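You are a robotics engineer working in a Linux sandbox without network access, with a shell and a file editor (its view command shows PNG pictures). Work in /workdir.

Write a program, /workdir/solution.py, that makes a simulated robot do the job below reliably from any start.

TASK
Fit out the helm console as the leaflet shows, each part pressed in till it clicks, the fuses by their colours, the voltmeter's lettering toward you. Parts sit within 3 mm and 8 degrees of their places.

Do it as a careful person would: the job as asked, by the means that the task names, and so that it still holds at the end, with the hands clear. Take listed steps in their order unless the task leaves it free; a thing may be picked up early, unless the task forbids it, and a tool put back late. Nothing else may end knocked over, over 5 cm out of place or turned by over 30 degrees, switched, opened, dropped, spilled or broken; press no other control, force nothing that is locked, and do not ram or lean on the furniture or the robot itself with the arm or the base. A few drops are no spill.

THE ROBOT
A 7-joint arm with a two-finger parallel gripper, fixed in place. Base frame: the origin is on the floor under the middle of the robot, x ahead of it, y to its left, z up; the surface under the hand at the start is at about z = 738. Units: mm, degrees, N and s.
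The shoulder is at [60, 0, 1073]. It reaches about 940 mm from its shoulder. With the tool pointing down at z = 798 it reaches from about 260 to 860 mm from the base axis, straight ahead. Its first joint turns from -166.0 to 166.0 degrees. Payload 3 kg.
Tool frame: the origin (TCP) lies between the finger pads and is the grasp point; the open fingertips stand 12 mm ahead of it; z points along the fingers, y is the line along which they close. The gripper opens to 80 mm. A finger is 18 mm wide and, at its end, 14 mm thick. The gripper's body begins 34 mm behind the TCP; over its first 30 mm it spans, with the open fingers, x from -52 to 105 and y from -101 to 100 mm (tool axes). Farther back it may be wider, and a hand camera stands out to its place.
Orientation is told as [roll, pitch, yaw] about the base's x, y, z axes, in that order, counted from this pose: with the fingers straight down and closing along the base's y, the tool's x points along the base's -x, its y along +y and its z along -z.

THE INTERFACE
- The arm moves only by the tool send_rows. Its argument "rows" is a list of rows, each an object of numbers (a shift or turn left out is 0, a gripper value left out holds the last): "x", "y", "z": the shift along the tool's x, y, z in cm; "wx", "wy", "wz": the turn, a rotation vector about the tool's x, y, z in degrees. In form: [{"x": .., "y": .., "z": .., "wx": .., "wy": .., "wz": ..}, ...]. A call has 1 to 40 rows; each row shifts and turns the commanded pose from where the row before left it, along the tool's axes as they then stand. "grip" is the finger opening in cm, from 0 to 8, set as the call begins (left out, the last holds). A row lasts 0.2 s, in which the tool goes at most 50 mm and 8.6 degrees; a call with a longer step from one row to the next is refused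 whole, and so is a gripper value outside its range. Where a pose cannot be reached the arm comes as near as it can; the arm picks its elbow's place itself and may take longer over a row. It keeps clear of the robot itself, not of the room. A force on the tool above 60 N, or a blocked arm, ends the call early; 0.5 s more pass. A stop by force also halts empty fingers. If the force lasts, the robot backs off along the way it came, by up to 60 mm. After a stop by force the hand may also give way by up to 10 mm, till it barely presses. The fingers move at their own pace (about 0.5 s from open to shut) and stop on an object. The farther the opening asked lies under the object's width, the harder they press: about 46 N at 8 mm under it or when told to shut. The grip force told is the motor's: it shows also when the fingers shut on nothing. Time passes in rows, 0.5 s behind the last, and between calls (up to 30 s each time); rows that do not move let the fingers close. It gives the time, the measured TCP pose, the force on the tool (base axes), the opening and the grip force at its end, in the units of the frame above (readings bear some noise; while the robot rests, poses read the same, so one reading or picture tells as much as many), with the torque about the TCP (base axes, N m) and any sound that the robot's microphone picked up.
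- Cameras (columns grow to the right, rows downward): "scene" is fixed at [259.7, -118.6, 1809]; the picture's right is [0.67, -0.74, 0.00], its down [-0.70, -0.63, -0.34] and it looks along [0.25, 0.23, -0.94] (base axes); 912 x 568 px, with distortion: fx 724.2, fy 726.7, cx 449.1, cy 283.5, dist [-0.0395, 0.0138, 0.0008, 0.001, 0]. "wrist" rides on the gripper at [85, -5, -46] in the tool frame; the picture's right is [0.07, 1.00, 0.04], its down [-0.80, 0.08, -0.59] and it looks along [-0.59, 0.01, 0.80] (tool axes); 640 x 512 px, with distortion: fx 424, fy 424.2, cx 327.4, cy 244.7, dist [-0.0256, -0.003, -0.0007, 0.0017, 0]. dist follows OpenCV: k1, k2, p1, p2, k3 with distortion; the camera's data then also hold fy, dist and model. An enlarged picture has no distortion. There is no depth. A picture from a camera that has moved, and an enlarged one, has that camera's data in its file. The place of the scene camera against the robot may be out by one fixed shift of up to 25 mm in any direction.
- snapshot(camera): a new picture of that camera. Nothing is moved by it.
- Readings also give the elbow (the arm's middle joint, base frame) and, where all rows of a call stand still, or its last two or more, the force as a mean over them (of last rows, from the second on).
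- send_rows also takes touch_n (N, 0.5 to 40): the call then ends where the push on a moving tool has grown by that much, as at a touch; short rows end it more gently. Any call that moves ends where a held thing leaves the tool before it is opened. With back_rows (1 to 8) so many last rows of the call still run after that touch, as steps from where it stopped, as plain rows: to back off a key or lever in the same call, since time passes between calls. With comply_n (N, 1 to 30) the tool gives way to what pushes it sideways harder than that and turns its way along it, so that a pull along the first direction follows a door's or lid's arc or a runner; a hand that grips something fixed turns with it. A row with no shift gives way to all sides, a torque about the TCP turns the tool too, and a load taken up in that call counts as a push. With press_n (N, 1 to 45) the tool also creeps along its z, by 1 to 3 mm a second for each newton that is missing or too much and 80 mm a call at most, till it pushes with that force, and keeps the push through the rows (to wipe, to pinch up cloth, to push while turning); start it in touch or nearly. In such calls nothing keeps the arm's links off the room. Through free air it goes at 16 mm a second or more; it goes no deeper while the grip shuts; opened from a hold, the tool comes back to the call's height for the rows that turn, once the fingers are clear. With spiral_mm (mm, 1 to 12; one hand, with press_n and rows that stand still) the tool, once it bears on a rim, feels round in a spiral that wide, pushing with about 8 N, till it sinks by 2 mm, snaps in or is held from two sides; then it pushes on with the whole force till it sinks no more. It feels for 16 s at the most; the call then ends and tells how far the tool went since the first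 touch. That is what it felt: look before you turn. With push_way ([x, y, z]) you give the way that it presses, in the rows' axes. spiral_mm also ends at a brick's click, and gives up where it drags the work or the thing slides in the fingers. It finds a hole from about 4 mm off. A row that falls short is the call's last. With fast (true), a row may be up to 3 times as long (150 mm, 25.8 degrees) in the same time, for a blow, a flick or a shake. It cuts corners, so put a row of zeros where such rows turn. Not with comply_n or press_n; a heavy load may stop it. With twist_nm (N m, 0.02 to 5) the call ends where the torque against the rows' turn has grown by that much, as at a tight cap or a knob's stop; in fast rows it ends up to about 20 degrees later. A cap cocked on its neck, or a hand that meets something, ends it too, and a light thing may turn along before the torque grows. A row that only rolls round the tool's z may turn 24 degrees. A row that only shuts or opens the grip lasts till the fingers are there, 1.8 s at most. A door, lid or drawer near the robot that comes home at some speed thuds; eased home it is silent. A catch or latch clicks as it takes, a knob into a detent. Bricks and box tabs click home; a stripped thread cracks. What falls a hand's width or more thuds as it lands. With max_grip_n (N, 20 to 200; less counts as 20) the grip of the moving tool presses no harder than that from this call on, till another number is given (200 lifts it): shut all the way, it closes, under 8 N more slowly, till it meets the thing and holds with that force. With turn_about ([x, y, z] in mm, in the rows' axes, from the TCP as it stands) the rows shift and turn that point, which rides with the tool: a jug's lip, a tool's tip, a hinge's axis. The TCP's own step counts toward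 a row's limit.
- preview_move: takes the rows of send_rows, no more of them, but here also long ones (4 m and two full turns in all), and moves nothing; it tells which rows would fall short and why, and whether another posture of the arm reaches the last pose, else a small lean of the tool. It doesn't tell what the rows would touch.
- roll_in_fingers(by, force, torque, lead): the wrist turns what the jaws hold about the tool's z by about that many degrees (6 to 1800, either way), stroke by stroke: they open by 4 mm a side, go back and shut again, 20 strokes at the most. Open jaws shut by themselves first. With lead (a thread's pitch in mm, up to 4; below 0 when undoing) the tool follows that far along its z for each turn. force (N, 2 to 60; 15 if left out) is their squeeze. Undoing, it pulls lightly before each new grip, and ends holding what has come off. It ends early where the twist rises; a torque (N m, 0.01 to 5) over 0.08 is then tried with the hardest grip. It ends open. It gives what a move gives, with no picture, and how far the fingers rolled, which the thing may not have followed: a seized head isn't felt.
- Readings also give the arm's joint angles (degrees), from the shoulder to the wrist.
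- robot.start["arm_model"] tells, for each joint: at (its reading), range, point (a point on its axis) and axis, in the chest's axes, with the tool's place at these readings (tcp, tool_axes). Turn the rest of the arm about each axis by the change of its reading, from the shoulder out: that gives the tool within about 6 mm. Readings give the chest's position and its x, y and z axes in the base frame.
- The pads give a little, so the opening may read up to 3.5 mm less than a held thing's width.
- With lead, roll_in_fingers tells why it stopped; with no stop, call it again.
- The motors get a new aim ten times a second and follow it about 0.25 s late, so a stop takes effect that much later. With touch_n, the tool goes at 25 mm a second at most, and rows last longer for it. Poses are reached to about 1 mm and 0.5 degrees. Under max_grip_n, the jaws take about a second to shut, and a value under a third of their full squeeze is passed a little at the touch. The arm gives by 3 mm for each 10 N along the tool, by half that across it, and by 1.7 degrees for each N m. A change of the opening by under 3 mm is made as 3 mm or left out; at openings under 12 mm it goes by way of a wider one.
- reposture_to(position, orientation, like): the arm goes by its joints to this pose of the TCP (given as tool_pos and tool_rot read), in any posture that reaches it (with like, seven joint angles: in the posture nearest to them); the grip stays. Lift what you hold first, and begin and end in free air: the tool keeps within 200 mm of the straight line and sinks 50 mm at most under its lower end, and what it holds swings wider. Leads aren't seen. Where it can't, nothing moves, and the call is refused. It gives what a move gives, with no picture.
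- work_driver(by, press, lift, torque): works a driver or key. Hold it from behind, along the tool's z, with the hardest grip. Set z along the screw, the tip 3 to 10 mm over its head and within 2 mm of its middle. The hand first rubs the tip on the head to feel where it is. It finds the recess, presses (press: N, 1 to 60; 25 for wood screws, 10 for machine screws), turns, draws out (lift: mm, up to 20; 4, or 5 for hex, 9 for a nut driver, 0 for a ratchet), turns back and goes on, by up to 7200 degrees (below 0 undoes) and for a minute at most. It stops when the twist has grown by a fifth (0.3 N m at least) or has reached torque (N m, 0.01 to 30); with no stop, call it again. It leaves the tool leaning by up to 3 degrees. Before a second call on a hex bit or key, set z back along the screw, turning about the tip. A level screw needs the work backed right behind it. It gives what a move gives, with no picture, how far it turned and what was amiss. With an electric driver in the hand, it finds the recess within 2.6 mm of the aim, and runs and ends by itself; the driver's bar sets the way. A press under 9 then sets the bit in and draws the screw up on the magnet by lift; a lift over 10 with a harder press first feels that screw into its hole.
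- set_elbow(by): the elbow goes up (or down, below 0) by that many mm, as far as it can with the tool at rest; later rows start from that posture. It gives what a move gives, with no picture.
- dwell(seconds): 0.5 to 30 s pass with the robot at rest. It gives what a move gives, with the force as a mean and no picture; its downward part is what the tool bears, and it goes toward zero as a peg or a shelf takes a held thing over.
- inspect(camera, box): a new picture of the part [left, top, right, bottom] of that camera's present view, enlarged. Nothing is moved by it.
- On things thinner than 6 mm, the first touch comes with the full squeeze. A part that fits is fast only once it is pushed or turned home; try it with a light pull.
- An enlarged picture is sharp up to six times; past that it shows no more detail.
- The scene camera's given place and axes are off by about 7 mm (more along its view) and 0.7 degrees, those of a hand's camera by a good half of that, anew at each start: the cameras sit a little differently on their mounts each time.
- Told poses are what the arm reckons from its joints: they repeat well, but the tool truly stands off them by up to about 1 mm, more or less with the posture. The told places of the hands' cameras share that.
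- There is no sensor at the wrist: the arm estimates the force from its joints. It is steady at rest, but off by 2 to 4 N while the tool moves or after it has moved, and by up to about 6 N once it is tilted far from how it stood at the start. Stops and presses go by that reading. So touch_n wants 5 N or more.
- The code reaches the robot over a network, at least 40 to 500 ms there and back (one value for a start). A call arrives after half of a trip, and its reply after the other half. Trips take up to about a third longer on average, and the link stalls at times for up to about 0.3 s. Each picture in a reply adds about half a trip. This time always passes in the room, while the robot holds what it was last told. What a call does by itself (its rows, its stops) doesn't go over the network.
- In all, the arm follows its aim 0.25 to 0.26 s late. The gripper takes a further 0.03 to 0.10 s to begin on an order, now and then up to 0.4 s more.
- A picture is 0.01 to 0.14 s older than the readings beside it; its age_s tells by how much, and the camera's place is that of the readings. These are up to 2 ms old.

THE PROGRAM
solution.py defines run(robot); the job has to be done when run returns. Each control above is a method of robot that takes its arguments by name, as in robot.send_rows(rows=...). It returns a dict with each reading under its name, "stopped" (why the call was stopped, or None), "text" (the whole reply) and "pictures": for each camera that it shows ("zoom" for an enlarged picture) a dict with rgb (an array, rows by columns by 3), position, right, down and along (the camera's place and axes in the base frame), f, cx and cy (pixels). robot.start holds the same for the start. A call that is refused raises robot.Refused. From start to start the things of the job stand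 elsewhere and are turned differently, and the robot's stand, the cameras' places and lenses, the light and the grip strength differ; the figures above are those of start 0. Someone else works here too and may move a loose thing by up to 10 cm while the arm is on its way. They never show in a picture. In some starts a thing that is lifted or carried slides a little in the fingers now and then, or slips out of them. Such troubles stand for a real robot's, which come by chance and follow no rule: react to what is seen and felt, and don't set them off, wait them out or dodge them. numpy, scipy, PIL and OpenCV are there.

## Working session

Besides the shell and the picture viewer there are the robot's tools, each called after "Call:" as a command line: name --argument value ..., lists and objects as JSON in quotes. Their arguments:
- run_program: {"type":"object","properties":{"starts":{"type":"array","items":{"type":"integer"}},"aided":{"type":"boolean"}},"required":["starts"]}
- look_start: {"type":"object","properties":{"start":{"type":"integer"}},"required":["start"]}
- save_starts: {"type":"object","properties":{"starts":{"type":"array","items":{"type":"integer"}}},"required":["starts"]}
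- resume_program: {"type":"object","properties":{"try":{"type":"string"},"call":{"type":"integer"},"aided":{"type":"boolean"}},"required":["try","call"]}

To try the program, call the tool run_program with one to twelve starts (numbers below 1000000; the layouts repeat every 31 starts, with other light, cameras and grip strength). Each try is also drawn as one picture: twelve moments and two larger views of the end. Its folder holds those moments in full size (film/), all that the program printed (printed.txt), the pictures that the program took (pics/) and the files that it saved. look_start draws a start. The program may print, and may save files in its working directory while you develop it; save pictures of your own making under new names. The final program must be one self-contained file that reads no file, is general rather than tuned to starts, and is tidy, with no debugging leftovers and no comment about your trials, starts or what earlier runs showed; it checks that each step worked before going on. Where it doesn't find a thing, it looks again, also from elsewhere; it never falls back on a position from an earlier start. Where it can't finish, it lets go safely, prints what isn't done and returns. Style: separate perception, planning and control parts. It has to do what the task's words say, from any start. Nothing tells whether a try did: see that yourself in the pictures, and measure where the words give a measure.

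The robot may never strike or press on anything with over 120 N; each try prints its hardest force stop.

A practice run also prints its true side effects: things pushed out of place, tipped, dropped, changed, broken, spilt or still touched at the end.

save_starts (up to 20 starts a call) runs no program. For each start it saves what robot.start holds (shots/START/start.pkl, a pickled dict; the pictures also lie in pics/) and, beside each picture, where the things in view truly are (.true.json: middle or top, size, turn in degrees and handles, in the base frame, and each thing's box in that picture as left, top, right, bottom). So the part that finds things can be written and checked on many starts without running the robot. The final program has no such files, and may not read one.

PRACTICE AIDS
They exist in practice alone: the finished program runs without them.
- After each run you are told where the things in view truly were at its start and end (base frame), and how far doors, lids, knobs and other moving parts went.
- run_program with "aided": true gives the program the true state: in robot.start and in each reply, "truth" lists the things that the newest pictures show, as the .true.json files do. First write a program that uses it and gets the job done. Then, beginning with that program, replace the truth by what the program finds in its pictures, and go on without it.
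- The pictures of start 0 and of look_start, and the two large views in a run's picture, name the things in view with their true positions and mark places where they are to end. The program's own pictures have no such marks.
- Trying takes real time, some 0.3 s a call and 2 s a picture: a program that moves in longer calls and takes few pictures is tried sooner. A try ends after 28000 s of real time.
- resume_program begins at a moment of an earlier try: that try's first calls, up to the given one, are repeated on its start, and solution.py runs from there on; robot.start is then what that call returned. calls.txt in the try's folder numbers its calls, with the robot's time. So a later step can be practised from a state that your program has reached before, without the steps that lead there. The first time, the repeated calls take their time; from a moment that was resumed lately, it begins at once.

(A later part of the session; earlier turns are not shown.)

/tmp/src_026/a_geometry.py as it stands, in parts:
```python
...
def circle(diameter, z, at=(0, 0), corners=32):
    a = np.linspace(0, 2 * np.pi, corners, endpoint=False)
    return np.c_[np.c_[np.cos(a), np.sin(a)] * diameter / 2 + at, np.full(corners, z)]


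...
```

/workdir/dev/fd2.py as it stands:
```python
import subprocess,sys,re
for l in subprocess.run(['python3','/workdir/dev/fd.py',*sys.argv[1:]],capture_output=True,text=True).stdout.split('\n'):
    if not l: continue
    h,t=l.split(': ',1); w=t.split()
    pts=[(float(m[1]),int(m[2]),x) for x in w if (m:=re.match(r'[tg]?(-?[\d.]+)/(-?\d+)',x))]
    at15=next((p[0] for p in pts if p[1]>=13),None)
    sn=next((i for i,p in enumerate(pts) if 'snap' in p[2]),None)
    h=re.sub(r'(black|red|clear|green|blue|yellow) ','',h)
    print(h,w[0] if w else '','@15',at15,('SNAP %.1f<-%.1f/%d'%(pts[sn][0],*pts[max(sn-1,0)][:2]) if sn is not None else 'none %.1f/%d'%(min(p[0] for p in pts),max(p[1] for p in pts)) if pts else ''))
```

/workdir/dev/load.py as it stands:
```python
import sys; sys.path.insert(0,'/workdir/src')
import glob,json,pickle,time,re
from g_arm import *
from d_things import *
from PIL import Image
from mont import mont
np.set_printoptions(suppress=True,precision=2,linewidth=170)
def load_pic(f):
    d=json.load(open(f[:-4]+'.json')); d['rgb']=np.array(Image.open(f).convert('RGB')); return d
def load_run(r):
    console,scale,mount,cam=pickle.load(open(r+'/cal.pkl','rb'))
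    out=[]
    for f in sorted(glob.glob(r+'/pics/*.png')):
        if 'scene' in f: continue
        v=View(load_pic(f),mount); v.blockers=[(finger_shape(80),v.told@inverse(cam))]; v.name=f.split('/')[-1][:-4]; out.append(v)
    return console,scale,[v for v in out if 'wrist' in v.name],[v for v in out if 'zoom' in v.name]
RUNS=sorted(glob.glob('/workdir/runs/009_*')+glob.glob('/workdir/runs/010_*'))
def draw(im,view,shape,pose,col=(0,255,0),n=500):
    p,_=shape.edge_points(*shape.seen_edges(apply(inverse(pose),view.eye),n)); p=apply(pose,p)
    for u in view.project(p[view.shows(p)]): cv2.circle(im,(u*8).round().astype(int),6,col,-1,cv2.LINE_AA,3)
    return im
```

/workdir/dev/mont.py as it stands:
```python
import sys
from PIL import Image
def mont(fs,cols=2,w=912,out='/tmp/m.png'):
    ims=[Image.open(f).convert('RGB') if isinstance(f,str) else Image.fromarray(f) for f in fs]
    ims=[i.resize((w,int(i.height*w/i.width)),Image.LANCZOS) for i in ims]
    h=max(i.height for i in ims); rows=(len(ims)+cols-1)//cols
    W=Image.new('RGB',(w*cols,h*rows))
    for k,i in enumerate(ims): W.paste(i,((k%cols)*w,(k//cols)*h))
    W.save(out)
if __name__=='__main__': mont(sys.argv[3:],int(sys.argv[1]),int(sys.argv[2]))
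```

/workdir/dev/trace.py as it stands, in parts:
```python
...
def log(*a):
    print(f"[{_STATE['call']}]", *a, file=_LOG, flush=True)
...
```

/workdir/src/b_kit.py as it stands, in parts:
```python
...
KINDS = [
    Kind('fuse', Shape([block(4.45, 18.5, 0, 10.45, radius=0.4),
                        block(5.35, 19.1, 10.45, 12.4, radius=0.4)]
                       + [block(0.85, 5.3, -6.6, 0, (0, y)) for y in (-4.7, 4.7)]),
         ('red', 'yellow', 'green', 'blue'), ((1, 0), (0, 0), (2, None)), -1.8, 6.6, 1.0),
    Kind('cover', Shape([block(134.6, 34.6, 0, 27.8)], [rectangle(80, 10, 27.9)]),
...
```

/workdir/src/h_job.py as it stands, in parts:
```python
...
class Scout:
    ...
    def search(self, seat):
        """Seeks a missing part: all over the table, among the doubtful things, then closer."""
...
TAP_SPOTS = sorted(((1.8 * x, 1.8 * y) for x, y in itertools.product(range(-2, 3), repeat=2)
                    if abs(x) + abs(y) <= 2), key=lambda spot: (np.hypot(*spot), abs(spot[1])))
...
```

Call:
run_program --starts '[175,176,177,178,179,180]' --aided true

```text
start 175: the program ran to its end; ended at 527 s after 378 calls; force stops 0; side effects: none; picture: runs/028_start175/film.png
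truly, at the start (base frame, mm): lamp rocker middle [393.0, 233.0, 756.0], turned -7.0 degrees; lamp rocker middle [159.0, 645.0, 756.0], turned 61.0 degrees; lamp rocker middle [221.0, 568.0, 756.0], turned -9.0 degrees; horn rocker middle [119.0, 413.0, 756.0], turned 143.0 degrees; voltmeter middle [292.0, 472.0, 759.0], turned 0.0 degrees; power outlet barrel middle [313.0, 600.0, 764.0], turned 79.0 degrees; main switch grip middle [204.0, 759.0, 760.0], turned 89.0 degrees; cube relay middle [265.0, 290.0, 758.0], turned 49.0 degrees; cube relay middle [186.0, 696.0, 758.0], turned -25.0 degrees; terminal boot middle [331.0, 745.0, 754.0], turned 18.0 degrees; terminal boot middle [500.0, 132.0, 754.0], turned -1.0 degrees; blade fuse middle [769.0, 338.0, 747.0], turned -97.0 degrees; blade fuse middle [668.0, 223.0, 747.0], turned -75.0 degrees; blade fuse middle [763.0, 205.0, 747.0], turned 76.0 degrees; blade fuse middle [651.0, 339.0, 747.0], turned 47.0 degrees; blade fuse middle [664.0, 292.0, 747.0], turned -161.0 degrees
truly, at the end (base frame, mm): lamp rocker middle [393.0, 233.0, 756.0], turned -7.0 degrees; lamp rocker middle [159.0, 645.0, 756.0], turned 61.0 degrees; lamp rocker middle [221.0, 568.0, 756.0], turned -9.0 degrees; horn rocker middle [119.0, 413.0, 756.0], turned 143.0 degrees; voltmeter middle [292.0, 472.0, 759.0], turned 0.0 degrees; power outlet barrel middle [313.0, 600.0, 764.0], turned 79.0 degrees; main switch grip middle [204.0, 759.0, 760.0], turned 89.0 degrees; cube relay middle [265.0, 290.0, 758.0], turned 49.0 degrees; cube relay middle [186.0, 696.0, 758.0], turned -25.0 degrees; terminal boot middle [331.0, 745.0, 754.0], turned 18.0 degrees; terminal boot middle [500.0, 132.0, 754.0], turned -1.0 degrees;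 blade fuse middle [769.0, 338.0, 747.0], turned -97.0 degrees; blade fuse middle [439.0, 467.0, 799.0], turned 133.0 degrees; blade fuse middle [455.0, 450.0, 799.0], turned -47.0 degrees; blade fuse middle [470.0, 434.0, 798.0], turned -46.0 degrees; blade fuse middle [486.0, 417.0, 798.0], turned -47.0 degrees
Not fitted: red fuse, clear cover, black relay, black relay, red switch grip, black voltmeter, red boot, black boot, black rocker, black rocker, black rocker, red rocker, black outlet

start 176: the program ran to its end; ended at 2166 s after 1522 calls; force stops 0; side effects: none; picture: runs/028_start176/film.png
truly, at the start (base frame, mm): lamp rocker middle [112.0, 630.0, 745.0], turned 58.0 degrees; lamp rocker middle [170.0, 710.0, 745.0], turned 41.0 degrees; lamp rocker middle [482.0, 626.0, 745.0], turned -21.0 degrees; horn rocker middle [431.0, 734.0, 745.0], turned -42.0 degrees; voltmeter middle [210.0, 636.0, 748.0], turned 15.0 degrees; power outlet barrel middle [247.0, 491.0, 753.0], turned 73.0 degrees; main switch grip middle [530.0, 177.0, 749.0], turned -93.0 degrees; cube relay middle [207.0, 557.0, 747.0], turned -46.0 degrees; cube relay middle [314.0, 612.0, 747.0], turned 126.0 degrees; terminal boot middle [498.0, 61.0, 743.0], turned -157.0 degrees; terminal boot middle [217.0, 780.0, 743.0], turned -160.0 degrees; blade fuse middle [647.0, 61.0, 736.0], turned 83.0 degrees; blade fuse middle [713.0, 343.0, 736.0], turned -44.0 degrees; blade fuse middle [760.0, 278.0, 736.0], turned -151.0 degrees; blade fuse middle [666.0, 280.0, 748.0], turned 131.0 degrees; blade fuse middle [477.0, 147.0, 736.0], turned 64.0 degrees
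truly, at the end (base frame, mm): lamp rocker middle [351.0, 452.0, 769.0], turned 129.0 degrees; lamp rocker middle [379.0, 417.0, 769.0], turned -51.0 degrees; lamp rocker middle [408.0, 381.0, 769.0], turned 129.0 degrees; horn rocker middle [437.0, 346.0, 769.0], turned -51.0 degrees; voltmeter middle [405.0, 479.0, 770.0], turned -51.0 degrees; power outlet barrel middle [477.0, 296.0, 767.0], turned -70.0 degrees; main switch grip middle [450.0, 416.0, 791.0], turned 129.0 degrees; cube relay middle [575.0, 362.0, 792.0], turned -51.0 degrees; cube relay middle [543.0, 402.0, 792.0], turned -51.0 degrees; terminal boot middle [497.0, 365.0, 792.0], turned 63.0 degrees; terminal boot middle [530.0, 325.0, 792.0], turned -55.0 degrees; blade fuse middle [446.0, 522.0, 789.0], turned -50.0 degrees; blade fuse middle [460.0, 503.0, 788.0], turned -51.0 degrees; blade fuse middle [476.0, 485.0, 788.0], turned -51.0 degrees; blade fuse middle [491.0, 467.0, 788.0], turned 129.0 degrees; blade fuse middle [505.0, 449.0, 789.0], turned -51.0 degrees
red fuse: the part does not enter its seat
blue fuse: the arm stopped on its way: the held thing left the tool; the commanded pose is now the measured one
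clear cover: the part does not enter its seat
red boot: the part does not enter its seat
black rocker: the grasp missed
black rocker: the grasp missed
All parts are pressed home.

start 177: the program ran to its end; ended at 1971 s after 1302 calls; force stops 0; side effects: none; picture: runs/028_start177/film.png
truly, at the start (base frame, mm): lamp rocker middle [451.0, -304.0, 754.0], turned 44.0 degrees; lamp rocker middle [823.0, 436.0, 754.0], turned 38.0 degrees; lamp rocker middle [681.0, -127.0, 754.0], turned 30.0 degrees; horn rocker middle [614.0, 447.0, 754.0], turned 37.0 degrees; voltmeter middle [531.0, 367.0, 756.0], turned -26.0 degrees; power outlet barrel middle [430.0, 470.0, 762.0], turned -35.0 degrees; main switch grip middle [765.0, 481.0, 758.0], turned -96.0 degrees; cube relay middle [698.0, 302.0, 756.0], turned 173.0 degrees; cube relay middle [444.0, 115.0, 756.0], turned 75.0 degrees; terminal boot middle [585.0, 277.0, 752.0], turned 20.0 degrees; terminal boot middle [409.0, 202.0, 752.0], turned -104.0 degrees; blade fuse middle [720.0, -82.0, 744.0], turned 151.0 degrees; blade fuse middle [431.0, -90.0, 744.0], turned 82.0 degrees; blade fuse middle [415.0, -225.0, 744.0], turned -34.0 degrees; blade fuse middle [422.0, -27.0, 744.0], turned 178.0 degrees; blade fuse middle [389.0, -78.0, 744.0], turned 51.0 degrees
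truly, at the end (base frame, mm): lamp rocker middle [530.0, 163.0, 778.0], turned 91.0 degrees; lamp rocker middle [530.0, 115.0, 778.0], turned 91.0 degrees; lamp rocker middle [529.0, 210.0, 778.0], turned 91.0 degrees; horn rocker middle [530.0, 68.0, 778.0], turned -89.0 degrees; voltmeter middle [591.0, 197.0, 779.0], turned -89.0 degrees; power outlet barrel middle [531.0, 2.0, 776.0], turned -125.0 degrees; main switch grip middle [587.0, 117.0, 801.0], turned 91.0 degrees; cube relay middle [653.0, 46.0, 803.0], turned -90.0 degrees; cube relay middle [653.0, -8.0, 803.0], turned -89.0 degrees; terminal boot middle [592.0, 45.0, 802.0], turned 26.0 degrees; terminal boot middle [593.0, -8.0, 802.0], turned 78.0 degrees; blade fuse middle [651.0, 206.0, 798.0], turned -89.0 degrees; blade fuse middle [652.0, 181.0, 798.0], turned -89.0 degrees; blade fuse middle [652.0, 157.0, 798.0], turned -90.0 degrees; blade fuse middle [653.0, 132.0, 799.0], turned -89.0 degrees; blade fuse middle [653.0, 107.0, 799.0], turned -89.0 degrees
clear cover: the part does not enter its seat
clear cover: the part does not enter its seat
black relay: the arm stopped on its way: the held thing left the tool; the commanded pose is now the measured one
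red boot: the grasp missed
All parts are pressed home.

start 178: the program ran to its end; ended at 2002 s after 1374 calls; force stops 0; side effects: none; picture: runs/028_start178/film.png
truly, at the start (base frame, mm): lamp rocker middle [330.0, 584.0, 757.0], turned 32.0 degrees; lamp rocker middle [306.0, 335.0, 757.0], turned -156.0 degrees; lamp rocker middle [131.0, 562.0, 757.0], turned -42.0 degrees; horn rocker middle [769.0, 297.0, 757.0], turned -179.0 degrees; voltmeter middle [390.0, 614.0, 760.0], turned -43.0 degrees; power outlet barrel middle [654.0, 419.0, 765.0], turned 162.0 degrees; main switch grip middle [401.0, 233.0, 761.0], turned 8.0 degrees; cube relay middle [539.0, 536.0, 759.0], turned -90.0 degrees; cube relay middle [349.0, 290.0, 759.0], turned 101.0 degrees; terminal boot middle [350.0, 403.0, 755.0], turned -93.0 degrees; terminal boot middle [401.0, 489.0, 755.0], turned -119.0 degrees; blade fuse middle [668.0, 2.0, 748.0], turned 55.0 degrees; blade fuse middle [691.0, 225.0, 748.0], turned -130.0 degrees; blade fuse middle [844.0, 6.0, 748.0], turned -6.0 degrees; blade fuse middle [673.0, 199.0, 748.0], turned 70.0 degrees; blade fuse middle [831.0, 195.0, 748.0], turned 15.0 degrees
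truly, at the end (base frame, mm): lamp rocker middle [484.0, 322.0, 781.0], turned 138.0 degrees; lamp rocker middle [449.0, 352.0, 781.0], turned 139.0 degrees; lamp rocker middle [518.0, 292.0, 781.0], turned -42.0 degrees; horn rocker middle [552.0, 261.0, 781.0], turned -42.0 degrees; voltmeter middle [499.0, 389.0, 782.0], turned -41.0 degrees; power outlet barrel middle [600.0, 219.0, 779.0], turned 58.0 degrees; main switch grip middle [553.0, 333.0, 803.0], turned -41.0 degrees; cube relay middle [687.0, 300.0, 805.0], turned -42.0 degrees; cube relay middle [648.0, 335.0, 805.0], turned -42.0 degrees; terminal boot middle [609.0, 291.0, 804.0], turned 103.0 degrees; terminal boot middle [648.0, 256.0, 804.0], turned 83.0 degrees; blade fuse middle [585.0, 390.0, 800.0], turned -41.0 degrees; blade fuse middle [549.0, 422.0, 801.0], turned -40.0 degrees; blade fuse middle [568.0, 406.0, 800.0], turned -42.0 degrees; blade fuse middle [532.0, 438.0, 801.0], turned -41.0 degrees; blade fuse middle [603.0, 374.0, 801.0], turned -43.0 degrees
red boot: the part does not enter its seat
All parts are pressed home.

start 179: the program ran to its end; ended at 1928 s after 1090 calls; force stops 0; side effects: none; picture: runs/028_start179/film.png
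truly, at the start (base frame, mm): lamp rocker middle [462.0, -88.0, 756.0], turned 172.0 degrees; lamp rocker middle [771.0, -50.0, 756.0], turned -88.0 degrees; lamp rocker middle [561.0, 264.0, 756.0], turned -176.0 degrees; horn rocker middle [497.0, 210.0, 756.0], turned -135.0 degrees; voltmeter middle [672.0, 78.0, 758.0], turned -161.0 degrees; power outlet barrel middle [861.0, 157.0, 764.0], turned -90.0 degrees; main switch grip middle [742.0, 171.0, 760.0], turned 106.0 degrees; cube relay middle [505.0, -16.0, 758.0], turned -101.0 degrees; cube relay middle [615.0, 128.0, 758.0], turned -21.0 degrees; terminal boot middle [839.0, 222.0, 754.0], turned -117.0 degrees; terminal boot middle [649.0, -535.0, 754.0], turned -8.0 degrees; blade fuse middle [737.0, -381.0, 746.0], turned -141.0 degrees; blade fuse middle [541.0, -314.0, 746.0], turned 170.0 degrees; blade fuse middle [435.0, -381.0, 746.0], turned 141.0 degrees; blade fuse middle [674.0, -394.0, 746.0], turned 22.0 degrees; blade fuse middle [496.0, -340.0, 746.0], turned -24.0 degrees
truly, at the end (base frame, mm): lamp rocker middle [584.0, -84.0, 779.0], turned -96.0 degrees; lamp rocker middle [579.0, -129.0, 779.0], turned -96.0 degrees; lamp rocker middle [589.0, -39.0, 779.0], turned 84.0 degrees; horn rocker middle [574.0, -174.0, 779.0], turned -96.0 degrees; voltmeter middle [646.0, -58.0, 780.0], turned -96.0 degrees; power outlet barrel middle [567.0, -236.0, 778.0], turned 21.0 degrees; main switch grip middle [633.0, -134.0, 801.0], turned -97.0 degrees; cube relay middle [682.0, -260.0, 803.0], turned -96.0 degrees; cube relay middle [688.0, -209.0, 802.0], turned -97.0 degrees; terminal boot middle [630.0, -202.0, 802.0], turned 26.0 degrees; terminal boot middle [625.0, -253.0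, 802.0], turned -128.0 degrees; blade fuse middle [704.0, -57.0, 798.0], turned -96.0 degrees; blade fuse middle [702.0, -80.0, 798.0], turned -97.0 degrees; blade fuse middle [699.0, -103.0, 798.0], turned -96.0 degrees; blade fuse middle [697.0, -127.0, 799.0], turned -97.0 degrees; blade fuse middle [694.0, -150.0, 799.0], turned -96.0 degrees
black rocker: the grasp missed
black outlet: the grasp missed
black outlet: the grasp missed
All parts are pressed home.

start 180: the program ran to its end; ended at 807 s after 512 calls; force stops 0; side effects: none; picture: runs/028_start180/film.png
truly, at the start (base frame, mm): lamp rocker middle [801.0, 203.0, 747.0], turned -103.0 degrees; lamp rocker middle [505.0, 344.0, 747.0], turned -93.0 degrees; lamp rocker middle [423.0, -147.0, 747.0], turned 29.0 degrees; horn rocker middle [560.0, 225.0, 747.0], turned 28.0 degrees; voltmeter middle [659.0, 233.0, 750.0], turned 83.0 degrees; power outlet barrel middle [764.0, 294.0, 755.0], turned -144.0 degrees; main switch grip middle [529.0, 117.0, 751.0], turned 164.0 degrees; cube relay middle [485.0, 38.0, 749.0], turned -174.0 degrees; cube relay middle [757.0, -110.0, 749.0], turned -31.0 degrees; terminal boot middle [692.0, 120.0, 745.0], turned 123.0 degrees; terminal boot middle [466.0, 123.0, 745.0], turned -78.0 degrees; blade fuse middle [405.0, -339.0, 737.0], turned -61.0 degrees; blade fuse middle [422.0, -235.0, 737.0], turned -23.0 degrees; blade fuse middle [483.0, -502.0, 737.0], turned 33.0 degrees; blade fuse middle [665.0, -354.0, 737.0], turned -121.0 degrees; blade fuse middle [445.0, -459.0, 737.0], turned -72.0 degrees
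truly, at the end (base frame, mm): lamp rocker middle [801.0, 203.0, 747.0], turned -103.0 degrees; lamp rocker middle [505.0, 344.0, 747.0], turned -93.0 degrees; lamp rocker middle [423.0, -147.0, 747.0], turned 29.0 degrees; horn rocker middle [560.0, 225.0, 747.0], turned 28.0 degrees; voltmeter middle [659.0, 233.0, 750.0], turned 83.0 degrees; power outlet barrel middle [764.0, 294.0, 755.0], turned -144.0 degrees; main switch grip middle [529.0, 117.0, 751.0], turned 164.0 degrees; cube relay middle [485.0, 38.0, 749.0], turned -174.0 degrees; cube relay middle [757.0, -110.0, 749.0], turned -31.0 degrees; terminal boot middle [692.0, 120.0, 745.0], turned 123.0 degrees; terminal boot middle [466.0, 123.0, 745.0], turned -78.0 degrees; blade fuse middle [685.0, -76.0, 793.0], turned -95.0 degrees; blade fuse middle [689.0, -26.0, 793.0], turned -96.0 degrees; blade fuse middle [687.0, -51.0, 792.0], turned -97.0 degrees; blade fuse middle [692.0, 0.0, 793.0], turned -96.0 degrees; blade fuse middle [681.0, -101.0, 793.0], turned -95.0 degrees
Not fitted: clear cover, black relay, black relay, red switch grip, black voltmeter, red boot, black boot, black rocker, black rocker, black rocker, red rocker, black outlet
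```

```bash
cd /workdir; dev/sm 028; grep -h CALIB runs/028*/log.txt | cut -c1-130; grep -E "PLAN|ADD.*fuse" runs/028_start175/log.txt | tail -8 | cut -c1-170; grep -E "PLAN.*cover|ADD.*(cover|None)" runs/028_start180/log.txt | tail -12 | cut -c1-170
```

```text
== 028_start175 4 [378] cpu 66.468839938 takes 7 drags 0 press 3 scans 8
== 028_start176 17 [1521] cpu 137.2923604 takes 29 drags 0 press 4 scans 15
 red fuse: [302] the part does not enter its seat
 red fuse: [305] INHAND [ 0.1 0. 2.3 -0. 0. 0. ] origin [-0. 0.2 -2.3] 0.98
 blue fuse: [475] the arm stopped on its way: the held thing left the tool; the commanded pose is now the meas
 blue fuse: [492] INHAND [-0. -0. -0. -0. -0. 0.] origin [-0. 0. 0.] 0.0
 clear cover: [819] the part does not enter its seat
 red boot: [1179] the part does not enter its seat
 red boot: [1182] INHAND [ 0.1 0. 2.5 -0. 0.9 -0. ] origin [-0. 0.3 -2.5] 0.92
 black rocker: [1306] the grasp missed
 black rocker: [1320] the grasp missed
== 028_start177 17 [1300] cpu 160.7491379 takes 29 drags 1 press 4 scans 14
 clear cover: [491] the part does not enter its seat
 clear cover: [632] the part does not enter its seat
 black relay: [711] INHAND [-0. -0.2 0.1 0.1 -0.1 -0. ] origin [ 0.2 0.1 -0. ] 0.22
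 black relay: [764] the arm stopped on its way: the held thing left the tool; the commanded pose is now the me
 black voltmeter: [876] INHAND [-0.3 0.2 3.6 -0.2 0.1 0.2] origin [-0.2 0.2 -3.6] 0.97
 red boot: [968] the grasp missed
== 028_start178 17 [1373] cpu 143.2480745 takes 28 drags 3 press 4 scans 12
 blue fuse: [310] INHAND [-0. -0. -0. -0. -0. 0.] origin [-0. -0. 0.] 0.0
 red fuse: [395] INHAND [ 0. -0. 0. -0. 0. -0.] origin [ 0. -0. 0.] 0.0
 red boot: [847] the part does not enter its seat
== 028_start179 17 [1089] cpu 129.4436390 takes 27 drags 0 press 4 scans 11
 blue fuse: [335] INHAND [ 0. 0. -0. 0. -0. -0.] origin [0. 0. 0.] 0.0
 black rocker: [879] the grasp missed
 black rocker: [931] INHAND [ 0. 0. -0. -0. -0. -0.] origin [0. 0. 0.] 0.0
 black outlet: [1045] the grasp missed
 black outlet: [1059] the grasp missed
== 028_start180 5 [512] cpu 75.318698158 takes 11 drags 0 press 7 scans 8
[3] CALIB 1 [450.  374.  778.4] 0.968 [-0.02, -0.03, 0.2, -0.2, 0.09, 0.04] 0.85
[13] CALIB 5 [445.8 373.2 783.1] 0.9603 [1.52, -2.71, -0.59, -0.4, 0.12, -0.29] 0.72
[20] CALIB 8 [445.8 373.4 783.1] 0.9598 [1.42, -2.45, -0.41, -0.38, 0.14, 0.01] 0.73
[3] CALIB 1 [461.  410.7 777.8] 0.9825 [0.03, 0.0, -0.12, 0.1, -0.02, -0.01] 0.83
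[13] CALIB 5 [460.9 406.6 773.7] 0.9949 [-3.84, -5.64, -3.45, 0.05, 0.06, -0.36] 0.8
[19] CALIB 8 [460.9 406.5 773.5] 0.9942 [-3.85, -6.1, -2.98, -0.02, 0.05, -0.38] 0.74
[3] CALIB 1 [589.5 104.3 777.9] 1.0469 [-0.03, -0.01, -0.09, -0.32, 0.17, 0.04] 0.86
[13] CALIB 5 [587.8 103.2 781.9] 1.0322 [-1.62, -0.3, 3.52, -0.4, 0.37, -0.19] 0.79
[19] CALIB 8 [587.9 103.3 782.1] 1.031 [-1.34, 0.02, 3.7, -0.36, 0.33, 0.22] 0.63
[3] CALIB 1 [567.2 331.1 778.2] 1.0148 [0.02, -0.01, 0.11, 0.1, 0.11, 0.04] 0.85
[13] CALIB 5 [565.  325.2 786.4] 0.9983 [-3.9, 0.14, -1.03, 0.17, 0.15, 0.23] 0.76
[17] CALIB 7 [565.1 325.3 785.1] 0.9975 [-3.87, -0.72, 0.53, 0.06, 0.14, 0.48] 0.76
[3] CALIB 1 [ 634.5 -148.5  777.9] 0.9945 [0.0, 0.02, -0.06, 0.23, 0.11, 0.03] 0.88
[13] CALIB 5 [ 634.3 -148.2  783.7] 0.9798 [0.12, 4.3, 1.21, 0.31, 0.17, 0.13] 0.77
[19] CALIB 8 [ 634.3 -148.1  782.9] 0.9806 [0.4, 3.61, 1.77, 0.23, 0.12, 0.38] 0.62
[21] CALIB 1 [ 635.6 -150.4  778. ] 0.9954 [0.02, -0.0, 0.0, 0.24, 0.13, 0.04] 0.84
[31] CALIB 5 [ 634.4 -148.2  783.5] 0.9808 [0.22, 4.0, 1.17, 0.28, 0.16, 0.39] 0.79
[37] CALIB 8 [ 634.2 -148.2  782.7] 0.9829 [0.18, 3.07, 1.38, 0.17, 0.14, 0.47] 0.64
[3] CALIB 1 [ 616.2 -103.2  778. ] 1.065 [-0.04, 0.02, 0.03, -0.06, 0.27, 0.11] 0.83
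[13] CALIB 5 [615.8 -98.4 776.6] 1.057 [3.95, -0.43, 4.28, 0.08, 0.42, 0.25] 0.76
[23] CALIB 8 [615.8 -98.4 776.6] 1.0559 [3.66, -0.48, 4.64, 0.07, 0.46, 0.29] 0.73
[194] PLAN red fuse [248.9 209.9 -36.4] up [ 1. -0.  0.] None 1.8 s
[194] PLAN red fuse [ 317.  -128.   -36.2] up [1. 0. 0.] (True, 'w', 18, 'lean', 52, 36, 'cost', array([3.4, 0.1, 2.7, 6.3]), 'proud', 3.3) 0.8 s
[256] PLAN yellow fuse [341.2 114.4 -36.4] up [ 1. -0.  0.] (False, 'w', 18, 'lean', 0, 0, 'cost', array([0. , 0. , 0. , 8.4]), 'proud', 0.0) 2.0 s
[277] ADD yellow fuse [ 317.  -128.   -36.2] 1.5 [1. 0. 0.]
[277] PLAN yellow fuse [ 317.  -128.   -36.2] up [1. 0. 0.] (True, 'w', 18, 'lean', 52, 36, 'cost', array([3.4, 0.1, 2.7, 6.3]), 'proud', 3.3) 0.7 s
[333] PLAN blue fuse [261.6  57.4 -36.3] up [1. 0. 0.] (True, 'w', 18, 'lean', 49, 39, 'cost', array([3.5, 0.7, 3.9, 8.1]), 'proud', 2.4) 0.9 s
[337] ADD white fuse card [224.6   0.4 -32.8] 1.45 [-0.  0.  1.]
[376] PLAN red fuse [248.9 209.9 -36.4] up [ 1. -0.  0.] None 1.1 s
[42] ADD None None [189.2 306.5 -19.4] 0.0 [223.7 244.6  90. ]
[59] ADD None None [-459.4  -51.2  -20. ] 0.0 [59.2 39.3 90. ]
[59] ADD None None [-516.2   33.8  -32.6] 0.0 [10.8 20.6 39.2]
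[61] ADD None None [-59.  199.7 -19.6] 0.0 [140.7  12.9  90. ]
[66] ADD None None [-537.3   51.5  -19.9] 0.0 [61. 59. 90.]
[67] ADD None None [-561.3  -50.1  -20. ] 0.0 [24.9 98.  90. ]
[68] ADD None None [-589.9  139.8  -19.9] 0.0 [51.7 65.5 90. ]
[68] ADD None None [-669.3  252.8  -19.8] 0.0 [ 12.4 135.5  90. ]
[69] ADD None None [-648.3  -59.2  -20.1] 0.0 [96.5 29.7 90. ]
[72] ADD None None [-454.3  -49.7  -20. ] 0.0 [60.3 41.3 90. ]
[324] ADD None None [150.6  22.3 -19.6] 0.0 [ 5.6 66.5 90. ]
[383] PLAN clear cover [363.3 129.1 -27.2] up [ 0. -0.  1.] (True, 'w', 37, 'lean', 10, 10, 'cost', array([0.2, 0.1, 0.2, 0.6]), 'proud', 0.0) 0.1 s
```

```bash
cd /workdir; W=130 dev/lg 028_start180 383 512 | grep -v " send \[" | awk 'NR<42' ; python3 dev/mont.py 2 640 $(for d in runs/028_start175 runs/028_start180; do ls $d/pics/*.png | sort -t/ -k4 -n | tail -1; done) runs/028_start175/pics/000_scene.png runs/028_start175/film/11*
```

```text
[383] END press None
[383] SEAT red fuse True
[383] PLAN clear cover [363.3 129.1 -27.2] up [0. -0. 1.] (True, 'w', 37, 'lean', 10, 10, 'cost', ([0.2, 0.1, 0.2, 0.6]), 'proud',
[383] BEGIN take
[384] send {'grip': 4.85} [691.6 0.7 874.1] F [0.2 0.5 0.1] gap 48.4 
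[385] repo [701.8 -472.3 824.5] F [0. -0.4 -0.9] gap 48.4 
[387] CONFIRM cover True [-0.4 -0.7 -0. 0. -0. 0.2]
[388] send {'grip': 4.85} [701. -473.5 824.4] F [0. 0.8 -0.1] gap 48.4 
[389] send {'touch_n': 8} [704.5 -473.6 783.9] F [-0.6 0.8 -0.8] gap 48.4 
[390] send {'touch_n': 7} [707.3 -473.6 758.9] F [1.6 0.3 -1.2] gap 48.4 
[391] CONFIRM cover True [-0.1 -0.2 0. -0. 0. -0.1]
[392] send {'grip': 0.0} [707. -473.7 759.1] F [0. 0.8 0.] gap 36.6 
[393] INHAND [-0. 0.1 -0. -0. -0. -0.1] origin [0. 0.1 0.] 0.86
[395] END take None
[395] BEGIN insert
[396] repo [685.9 -50.7 863.5] F [0.6 0. 0.7] gap 36.6 
[397] CONSOLE [0.4 -0.3 0.]
[398] INHAND [0.1 -0.7 0. -0. 0.2 -0.] origin [0.6 -0.2 -0.] 0.77
[398] HOME [686.3 -51. 803.6] clear cover lean 10 proud 0.0 entry 10.3
[398] INJECT [0.7 -2.]
[400] send {'touch_n': 9} [684.1 -51.8 820.] F [0.3 0.5 -0.3] gap 36.6 
[401] send {'touch_n': 7} [684.5 -52.2 814.1] F [0. -0.6 1.2] gap 36.6 @ 8: touch 
[405] TAP cover [684.2 -51.4 803.6] below rim -0.2
[408] send {'touch_n': 9} [684.2 -50.7 819.8] F [1.5 0.6 -1.] gap 36.6 
[409] send {'touch_n': 7} [684.8 -51. 814.1] F [1.5 0.6 -0.4] gap 36.6 @ 8: touch 
[413] TAP cover [684.4 -49.6 803.6] below rim -0.4
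[416] send {'touch_n': 9} [684.7 -53.7 819.9] F [0.5 -0.1 0.1] gap 36.6 
[417] send {'touch_n': 7} [684.5 -54.4 814.1] F [1.5 0.1 -0.1] gap 36.6 @ 8: touch 
[421] TAP cover [684. -53.2 803.6] below rim -0.3
[424] send {'touch_n': 9} [682.9 -52.5 820.2] F [0.3 0.6 -1.] gap 36.6 
[425] send {'touch_n': 7} [683.6 -52.6 814.1] F [0.2 -0.6 -0.4] gap 36.6 @ 9: touch 
[429] TAP cover [682.4 -51.2 803.6] below rim -0.4
[432] send {'touch_n': 9} [686.6 -53.4 820.] F [0.8 0. -0.6] gap 36.6 
[433] send {'touch_n': 7} [686.7 -53.5 813.4] F [0.3 0.1 0.7] gap 36.6 @ 8: touch 
[437] TAP cover [686. -51.6 803.6] below rim 4.4
[452] send {'grip': 4.25} [686. -54.2 809.1] F [0.9 0.4 -0.2] gap 42.5 
[454] send {'grip': 0.0} [685.4 -59.6 873.7] F [0.8 0.2 0.3] gap 0.0 
[454] END insert None
[454] BEGIN press
[454] HOME [686.5 -50.4 820.4] clear cover press
[455] send {'grip': 0.0} [685.4 -59.6 873.7] F [0.8 0.2 0.5] gap 0.0 
```

View /tmp/m.png

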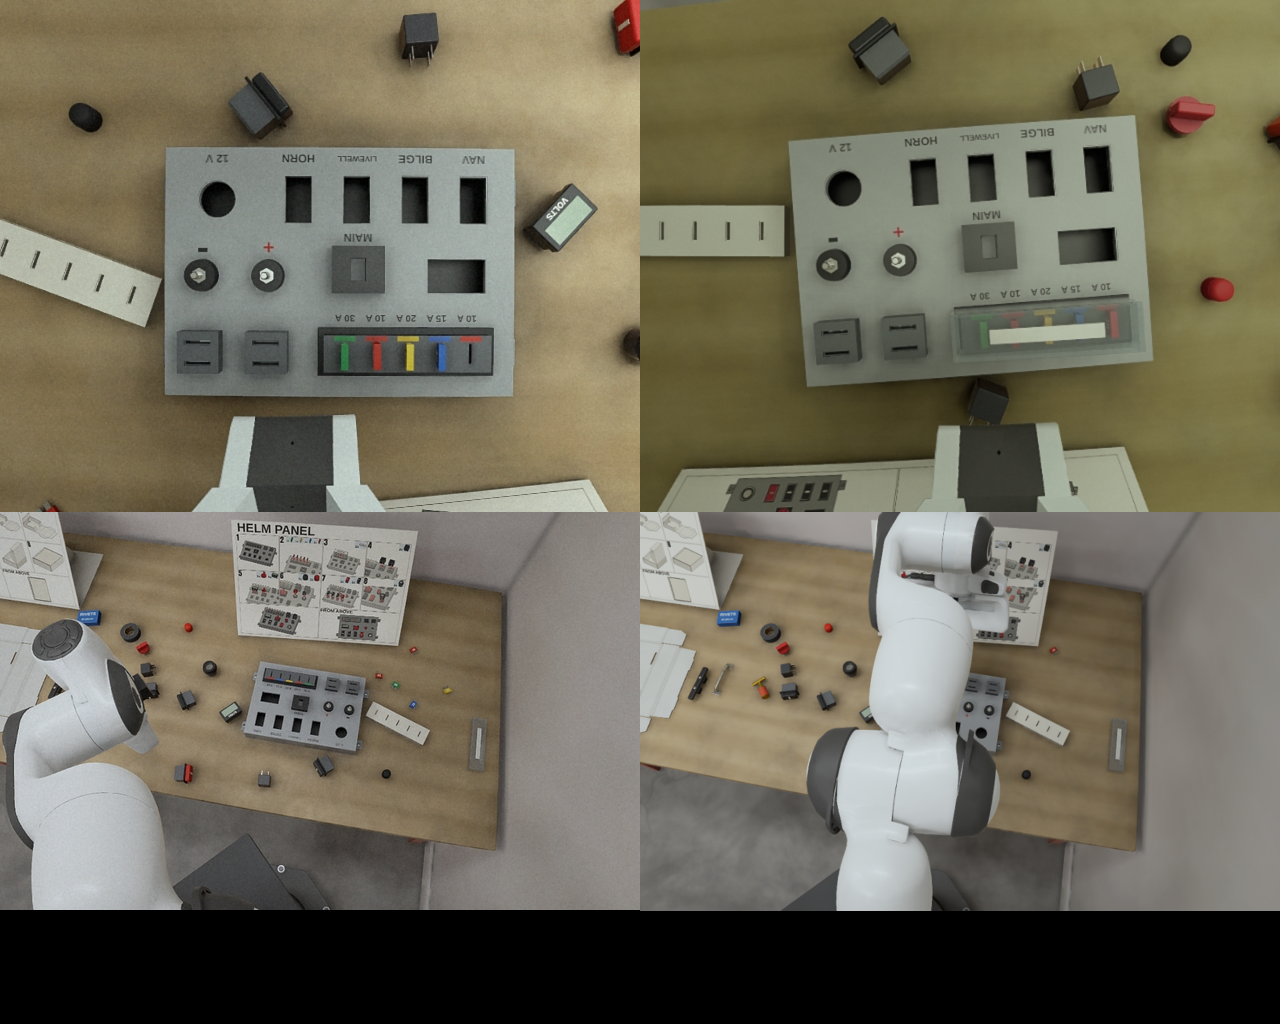

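```bash
cd /workdir; cat > dev/taps.py <<'EOF'
from load import *
from h_job import *
import re,collections
num=lambda s:np.array([float(x) for x in s.split()])
data=collections.defaultdict(list)
for d in sorted(sum((glob.glob(f'/workdir/runs/{r}*') for r in sys.argv[1:]),[])):
    off=np.zeros(2)
    for l in open(d+'/log.txt'):
        if 'HOME' in l: n=0; off=np.zeros(2); first=None
        if 'INJECT' in l: off=num(re.search(r'INJECT \[(.*?)\]',l)[1])
        if ' TAP ' in l:
            m=re.search(r'TAP (.*?) \[(.*?)\] below rim (\S+)(?: spot \[(.*?)\])?',l)
            h=num(m[2]); first=h if first is None else first
            sp=num(m[4]) if m[4] else np.array(TAP_SPOTS[min(n,12)])
            if abs(np.linalg.norm((h-first)[:2])-np.linalg.norm(sp))<.25 and abs(h[2]-first[2])<.01: data[m[1]].append((*(off+sp),float(m[3])))
            n+=1
im=np.full((2*300,4*300,3),255,np.uint8)
for i,(k,v) in enumerate(data.items()):
    c=np.array([150+300*(i%4),150+300*(i//4)]); K=next(x for x in KINDS if x.name==k)
    for r in (1,2,3): cv2.circle(im,c,r*40,(200,200,200),1)
    cv2.putText(im,k,c-140+(0,15),0,.6,(0,0,0),1)
    for x,y,z in v:
        if max(abs(x),abs(y))<3.6: cv2.putText(im,'%.1f'%z if k=='fuse' else '%.0f'%z,(c+40*np.array([x,-y])+(-8,4)).astype(int),0,.38,(0,150,0) if z>K.lead else (0,0,255),1)
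cv2.imwrite('/tmp/m.png',im)
EOF
cd dev; python3 taps.py 028; cd ..; python3 dev/fd2.py 026 | grep -E "cover|relay" | cut -c1-75 | awk '{print $1,$2,$4,$5,$7,$8,$9}' | paste - - | head -20
```

```text
163[409]cover L9 e10.3 1.9/6 0.5 SNAP 0.5<-1.9/6	163[431]relay L50 e11.1 t7.5/1 4.7 SNAP -0.7<-0.9/22
163[485]relay L45 e11.1 t6.7/2 5.3 SNAP 0.2<-2.2/20	164[349]cover L0 e10.5 t7.6/-0 None SNAP -1.1<--0.1/5
164[393]relay L56 e11.3 t8.9/-2 5.6 SNAP 0.2<-4.1/29	164[433]relay L51 e11.3 t9.5/-2 5.7 none -0.7/42
164[459]relay press @15 6.1 0.0<-3.6/35  	166[366]cover L0 e9.8 t2.4/4 2.0 SNAP 0.8<-1.9/18
166[395]relay L62 e10.6 t6.6/-4 3.8 SNAP 0.3<-2.0/11	166[429]relay L62 e10.6 t5.5/-0 None SNAP 0.6<-2.1/10
167[384]cover L1 e10.1 1.9/6 0.9 SNAP 0.9<-1.9/6	167[407]relay L62 e10.9 t8.6/0 8.5 SNAP 0.6<-3.6/25
167[460]relay L62 e10.9 t8.8/3 8.5 SNAP 0.1<-3.0/24	168[311]cover L1 e9.5 2.3/4 None SNAP 1.5<-2.3/4
168[353]relay L63 e10.3 t9.0/-1 7.8 SNAP -1.7<-2.8/32	168[415]relay L62 e10.3 t8.5/-1 5.0 SNAP -1.5<-3.1/30
169[343]cover L0 e10.3 t2.5/0 2.3 SNAP 1.1<-2.1/33	169[377]relay L56 e11.1 t5.2/-3 None SNAP 0.8<-3.0/11
169[429]relay L62 e11.1 t6.7/-4 3.8 SNAP -0.1<-1.4/11	170[384]cover L0 e9.5 1.8/5 1.6 SNAP 0.8<-1.5/20
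170[414]relay L62 e10.3 t8.9/2 5.8 SNAP 0.5<-4.5/24	170[468]relay L51 e10.3 t9.6/3 8.1 SNAP 0.6<-4.5/24
171[415]cover L0 e9.5 t1.7/-1 0.6 SNAP 0.6<-1.4/12	171[439]relay L63 e10.3 t9.4/-4 6.1 SNAP 0.9<-3.9/24
171[493]relay L61 e10.3 t8.3/-0 6.2 SNAP 0.2<-4.1/21	172[376]cover L0 e9.6 t10.1/0 2.4 SNAP 1.4<-2.3/29
172[409]relay L51 e10.4 t3.7/-2 None SNAP 1.1<-2.5/10	172[449]relay L62 e10.4 t3.2/-0 None SNAP 0.9<-2.7/7
173[356]cover L10 e9.5 2.2/6 2.1 SNAP 0.6<-1.9/23	173[383]relay L62 e10.3 t8.9/2 5.5 SNAP -1.3<-3.9/25
173[434]relay L51 e10.3 t8.3/4 6.4 SNAP -4.7<-2.8/36	174[388]cover L0 e10.4 t2.1/1 None SNAP 1.0<-1.9/7
174[411]relay L61 e11.2 t9.4/4 8.2 SNAP -0.2<-4.0/30	174[443]relay L62 e11.2 t9.8/5 6.0 SNAP 0.1<-4.2/30
```

View /tmp/m.png

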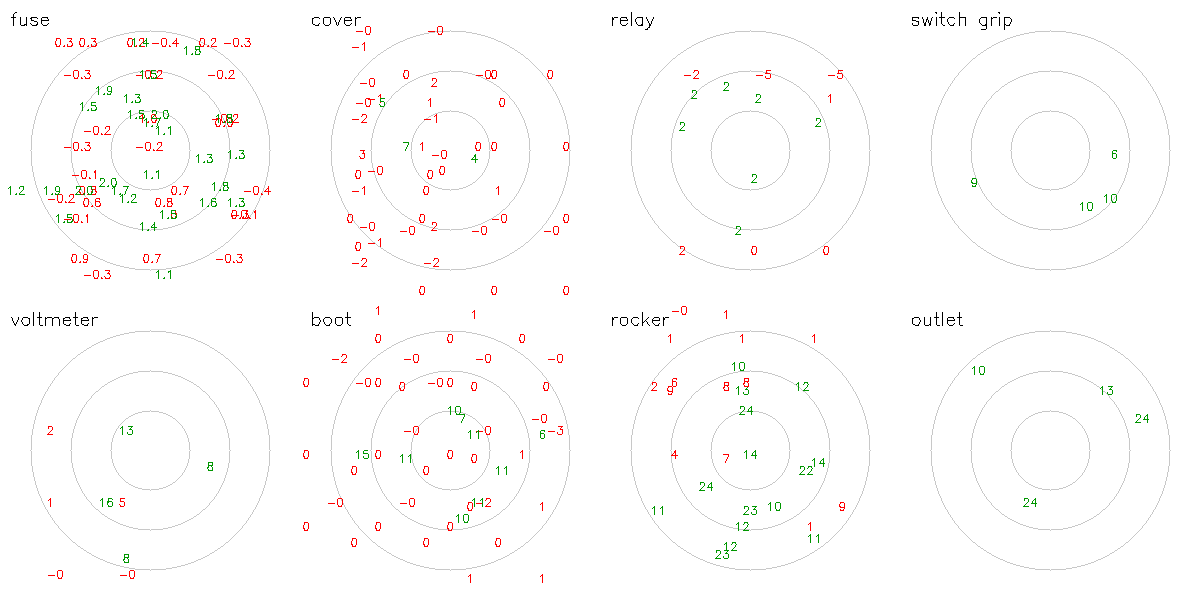

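```bash
cd /workdir; sed -n '/^\[399\]/,/^\[437\] TAP/p' runs/028_start180/log.txt | sed 's/  */ /g' | cut -c1-200 | head -48; sed -n '401,406p' runs/028_start180/calls.txt | cut -c1-300
```

```text
[399] send [684.6 -51.5 863.6] F [ 0.7 -0.1 -0.1] gap 36.6 
[400] send {'touch_n': 9} [684.1 -51.8 820. ] F [ 0.3 0.5 -0.3] gap 36.6 
[401] send {'touch_n': 7} [684.5 -52.2 814.1] F [ 0. -0.6 1.2] gap 36.6 stopped in row 8: touch 
[402] send [683.8 -52.2 814.2] F [-0.3 0.6 7.1] gap 36.6 
[403] send [683.7 -52.3 814.1] F [-1.1 0.4 12.1] gap 36.6 
[404] send [683.6 -52.3 814.1] F [-0.1 1.5 13.1] gap 36.6 
[405] send [683.8 -52.1 814.2] F [0.7 0.6 0. ] gap 36.6 
[405] TAP cover [684.2 -51.4 803.6] below rim -0.2
[406] send [684.4 -51.9 824. ] F [ 0. -0.3 -0.5] gap 36.6 
[407] send [684.5 -50.8 825.4] F [ 0.5 0.5 -1.6] gap 36.6 
[408] send {'touch_n': 9} [684.2 -50.7 819.8] F [ 1.5 0.6 -1. ] gap 36.6 
[409] send {'touch_n': 7} [684.8 -51. 814.1] F [ 1.5 0.6 -0.4] gap 36.6 stopped in row 8: touch 
[410] send [684.5 -50.6 814.1] F [0.1 0.6 4.9] gap 36.6 
[411] send [684.4 -50.5 814. ] F [ 1. -0.1 9.9] gap 36.6 
[412] send [684.3 -50.5 814. ] F [-0.1 0.2 11.8] gap 36.6 
[413] send [684.8 -50.7 814.4] F [1.2 0.1 1.1] gap 36.6 
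[413] TAP cover [684.4 -49.6 803.6] below rim -0.4
[414] send [684.2 -50.5 823.9] F [ 0.3 0.5 -0.7] gap 36.6 
[415] send [684.3 -54. 824.7] F [1.2 0.8 0.3] gap 36.6 
[416] send {'touch_n': 9} [684.7 -53.7 819.9] F [ 0.5 -0.1 0.1] gap 36.6 
[417] send {'touch_n': 7} [684.5 -54.4 814.1] F [ 1.5 0.1 -0.1] gap 36.6 stopped in row 8: touch 
[418] send [684. -54.5 814.1] F [ 0.4 -0.3 5. ] gap 36.6 
[419] send [684. -54.5 814.1] F [-2. 0. 10.7] gap 36.6 
[420] send [683.9 -54.5 814.1] F [ 0.4 0. 12.7] gap 36.6 
[421] send [684. -54.8 814.3] F [ 0.3 -1.1 1.2] gap 36.6 
[421] TAP cover [684. -53.2 803.6] below rim -0.3
[422] send [684.1 -54.5 824.4] F [ 0.2 0.6 -0.1] gap 36.6 
[423] send [683. -52.6 824.5] F [ 0.3 -0.2 -0.8] gap 36.6 
[424] send {'touch_n': 9} [682.9 -52.5 820.2] F [ 0.3 0.6 -1. ] gap 36.6 
[425] send {'touch_n': 7} [683.6 -52.6 814.1] F [ 0.2 -0.6 -0.4] gap 36.6 stopped in row 9: touch 
[426] send [682.9 -52.6 814.1] F [ 2.3 -0.6 5.2] gap 36.6 
[427] send [682.8 -52.6 814. ] F [-0.4 0.4 12.2] gap 36.6 
[428] send [682.8 -52.6 814. ] F [ 0.5 0.6 13.8] gap 36.6 
[429] send [683.1 -52.9 814.4] F [ 1. -0.3 1.5] gap 36.6 
[429] TAP cover [682.4 -51.2 803.6] below rim -0.4
[430] send [682.8 -52.8 824.3] F [ 1. -0.2 -0.9] gap 36.6 
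[431] send [686.4 -53.6 824.6] F [ 0.7 -0.4 -1.1] gap 36.6 
[432] send {'touch_n': 9} [686.6 -53.4 820. ] F [ 0.8 0. -0.6] gap 36.6 
[433] send {'touch_n': 7} [686.7 -53.5 813.4] F [0.3 0.1 0.7] gap 36.6 stopped in row 8: touch 
[434] send [686.6 -53.6 813.2] F [ 0.5 -0.1 5.2] gap 36.6 
[435] send [686.3 -54.3 811.2] F [ 0.5 -1.1 6.4] gap 36.6 
[436] send [686. -54. 809.2] F [-0.1 -2.3 8.2] gap 36.6 
[437] send [686.7 -53.6 809.6] F [1. 0.5 2.6] gap 36.6 
[437] TAP cover [686. -51.6 803.6] below rim 4.4
401 630.2 s send_rows
402 631.7 s send_rows
403 633.4 s send_rows
404 634.5 s send_rows
405 636.3 s send_rows
406 637.6 s send_rows
```

```bash
cd /workdir; cat > dev/lat.py <<'EOF'
import sys,glob,re,numpy as np
np.set_printoptions(suppress=True,precision=2,linewidth=170)
num=lambda s:np.array([float(x) for x in s.split()])
for d in sorted(sum((glob.glob(f'/workdir/runs/{r}*') for r in sys.argv[1:]),[])):
    L=open(d+'/log.txt').read().split('\n'); A=[];B=[];C=[]
    for i,l in enumerate(L):
        if 'CONSOLE' in l: C.append(num(re.search(r'CONSOLE \[(.*?)\]',l)[1]))
        if 'HOME' in l and 'press' not in l and 'INJECT' not in L[i+1]:
            h=num(re.search(r'HOME \[(.*?)\]',l)[1]); r=(h-(60,0,0))[:2]; r/=np.linalg.norm(r); M=np.array([r,[-r[1],r[0]]])
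            j=next((k for k in range(i,i+12) if "'touch_n': 7" in L[k]),None)
            if j is None: continue
            p=[num(re.search(r' \[([-\d. ]*?)\] F',L[k])[1]) for k in (j-1,j)]
            if p[0][2]-h[2]>45: continue
            A.append(M@(p[0]-h)[:2])
            if 'fuse' in l or 'boot' in l: B.append(M@(p[1]-h)[:2])
    f=lambda A:(np.mean(A,0),np.std(A,0)) if len(A) else ''
    print(d[-3:],'air',*f(A),'touch',*f(B),'cons',*f(C))
EOF
python3 dev/lat.py 026 028; grep -h -o "stopped.*" runs/028_start180/printed.txt | head -2; grep -n "def _read" -A8 src/g_arm.py | head -12
```

```text
163 air [-0.07 -0.09] [0.39 0.2 ] touch [0.37 0.08] [0.23 0.35] cons [ 0.22 -0.   -0.04] [0.35 0.31 0.16]
164 air [-0.    0.04] [0.32 0.34] touch [ 0.18 -0.09] [0.25 0.34] cons [ 0.39 -0.19 -0.02] [0.39 0.4  0.32]
165 air [-0.13 -0.13] [0.23 0.5 ] touch [ 0.23 -0.14] [0.21 0.53] cons [ 0.8  -0.49 -0.72] [1.15 0.73 0.49]
166 air [-0.01 -0.06] [0.37 0.37] touch [0.1  0.21] [0.39 0.44] cons [0.39 0.33 0.04] [0.46 0.21 0.26]
167 air [ 0.03 -0.15] [0.27 0.37] touch [0.44 0.23] [0.29 0.23] cons [ 0.03 -0.02  0.09] [0.29 0.41 0.2 ]
168 air [ 0.17 -0.04] [0.32 0.36] touch [0.26 0.15] [0.28 0.34] cons [ 0.42  0.11 -0.32] [0.28 0.49 0.27]
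169 air [ 0.2  -0.04] [0.29 0.33] touch [ 0.59 -0.01] [0.37 0.16] cons [ 0.33 -0.51  0.08] [0.17 0.34 0.19]
170 air [0.14 0.14] [0.29 0.34] touch [0.51 0.69] [0.26 0.55] cons [0.38 0.51 0.01] [0.55 0.28 0.34]
171 air [-0.05  0.12] [0.34 0.39] touch [0.14 0.25] [0.3 0.4] cons [ 0.27 -0.06  0.1 ] [0.43 0.52 0.39]
172 air [ 0.1  -0.08] [0.43 0.3 ] touch [0.57 0.44] [0.47 0.51] cons [-0.12 -0.03 -0.33] [0.3  0.45 0.12]
173 air [ 0.   -0.18] [0.3 0.4] touch [ 0.44 -0.22] [0.39 0.33] cons [-0.17 -0.64  0.02] [0.39 0.29 0.12]
174 air [-0.    0.04] [0.23 0.33] touch [0.33 0.21] [0.38 0.29] cons [ 0.25 -0.23 -0.04] [0.25 0.29 0.24]
175 air touch cons [ 0.06  0.17 -0.01] [0.19 0.14 0.11]
176 air touch cons [ 0.04 -0.23  0.01] [0.2  0.29 0.13]
177 air touch cons [ 0.48 -0.17  0.04] [0.27 0.54 0.26]
178 air touch cons [ 0.23  0.29 -0.1 ] [0.27 0.3  0.17]
179 air touch cons [-0.45  0.61 -0.06] [0.28 0.37 0.25]
180 air touch cons [ 0.18 -0.29  0.07] [0.18 0.1  0.11]
30:    def _read(self, reply):
31-        self.reply, self.pose = reply, reading_pose(reply)
32-        self.joints, self.gap = np.array(reply['joint angles']), reply['finger_gap']
33-        self.force = np.array(reply['force'])
34-        self.clicks += any(sound in str(reply.get('heard')) for sound in ('click', 'snap'))
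35-        return reply
36-
37-    def move(self, target, stride=20, **options):
38-        """Moves the commanded pose straight to a target; tells whether it got there."""
```

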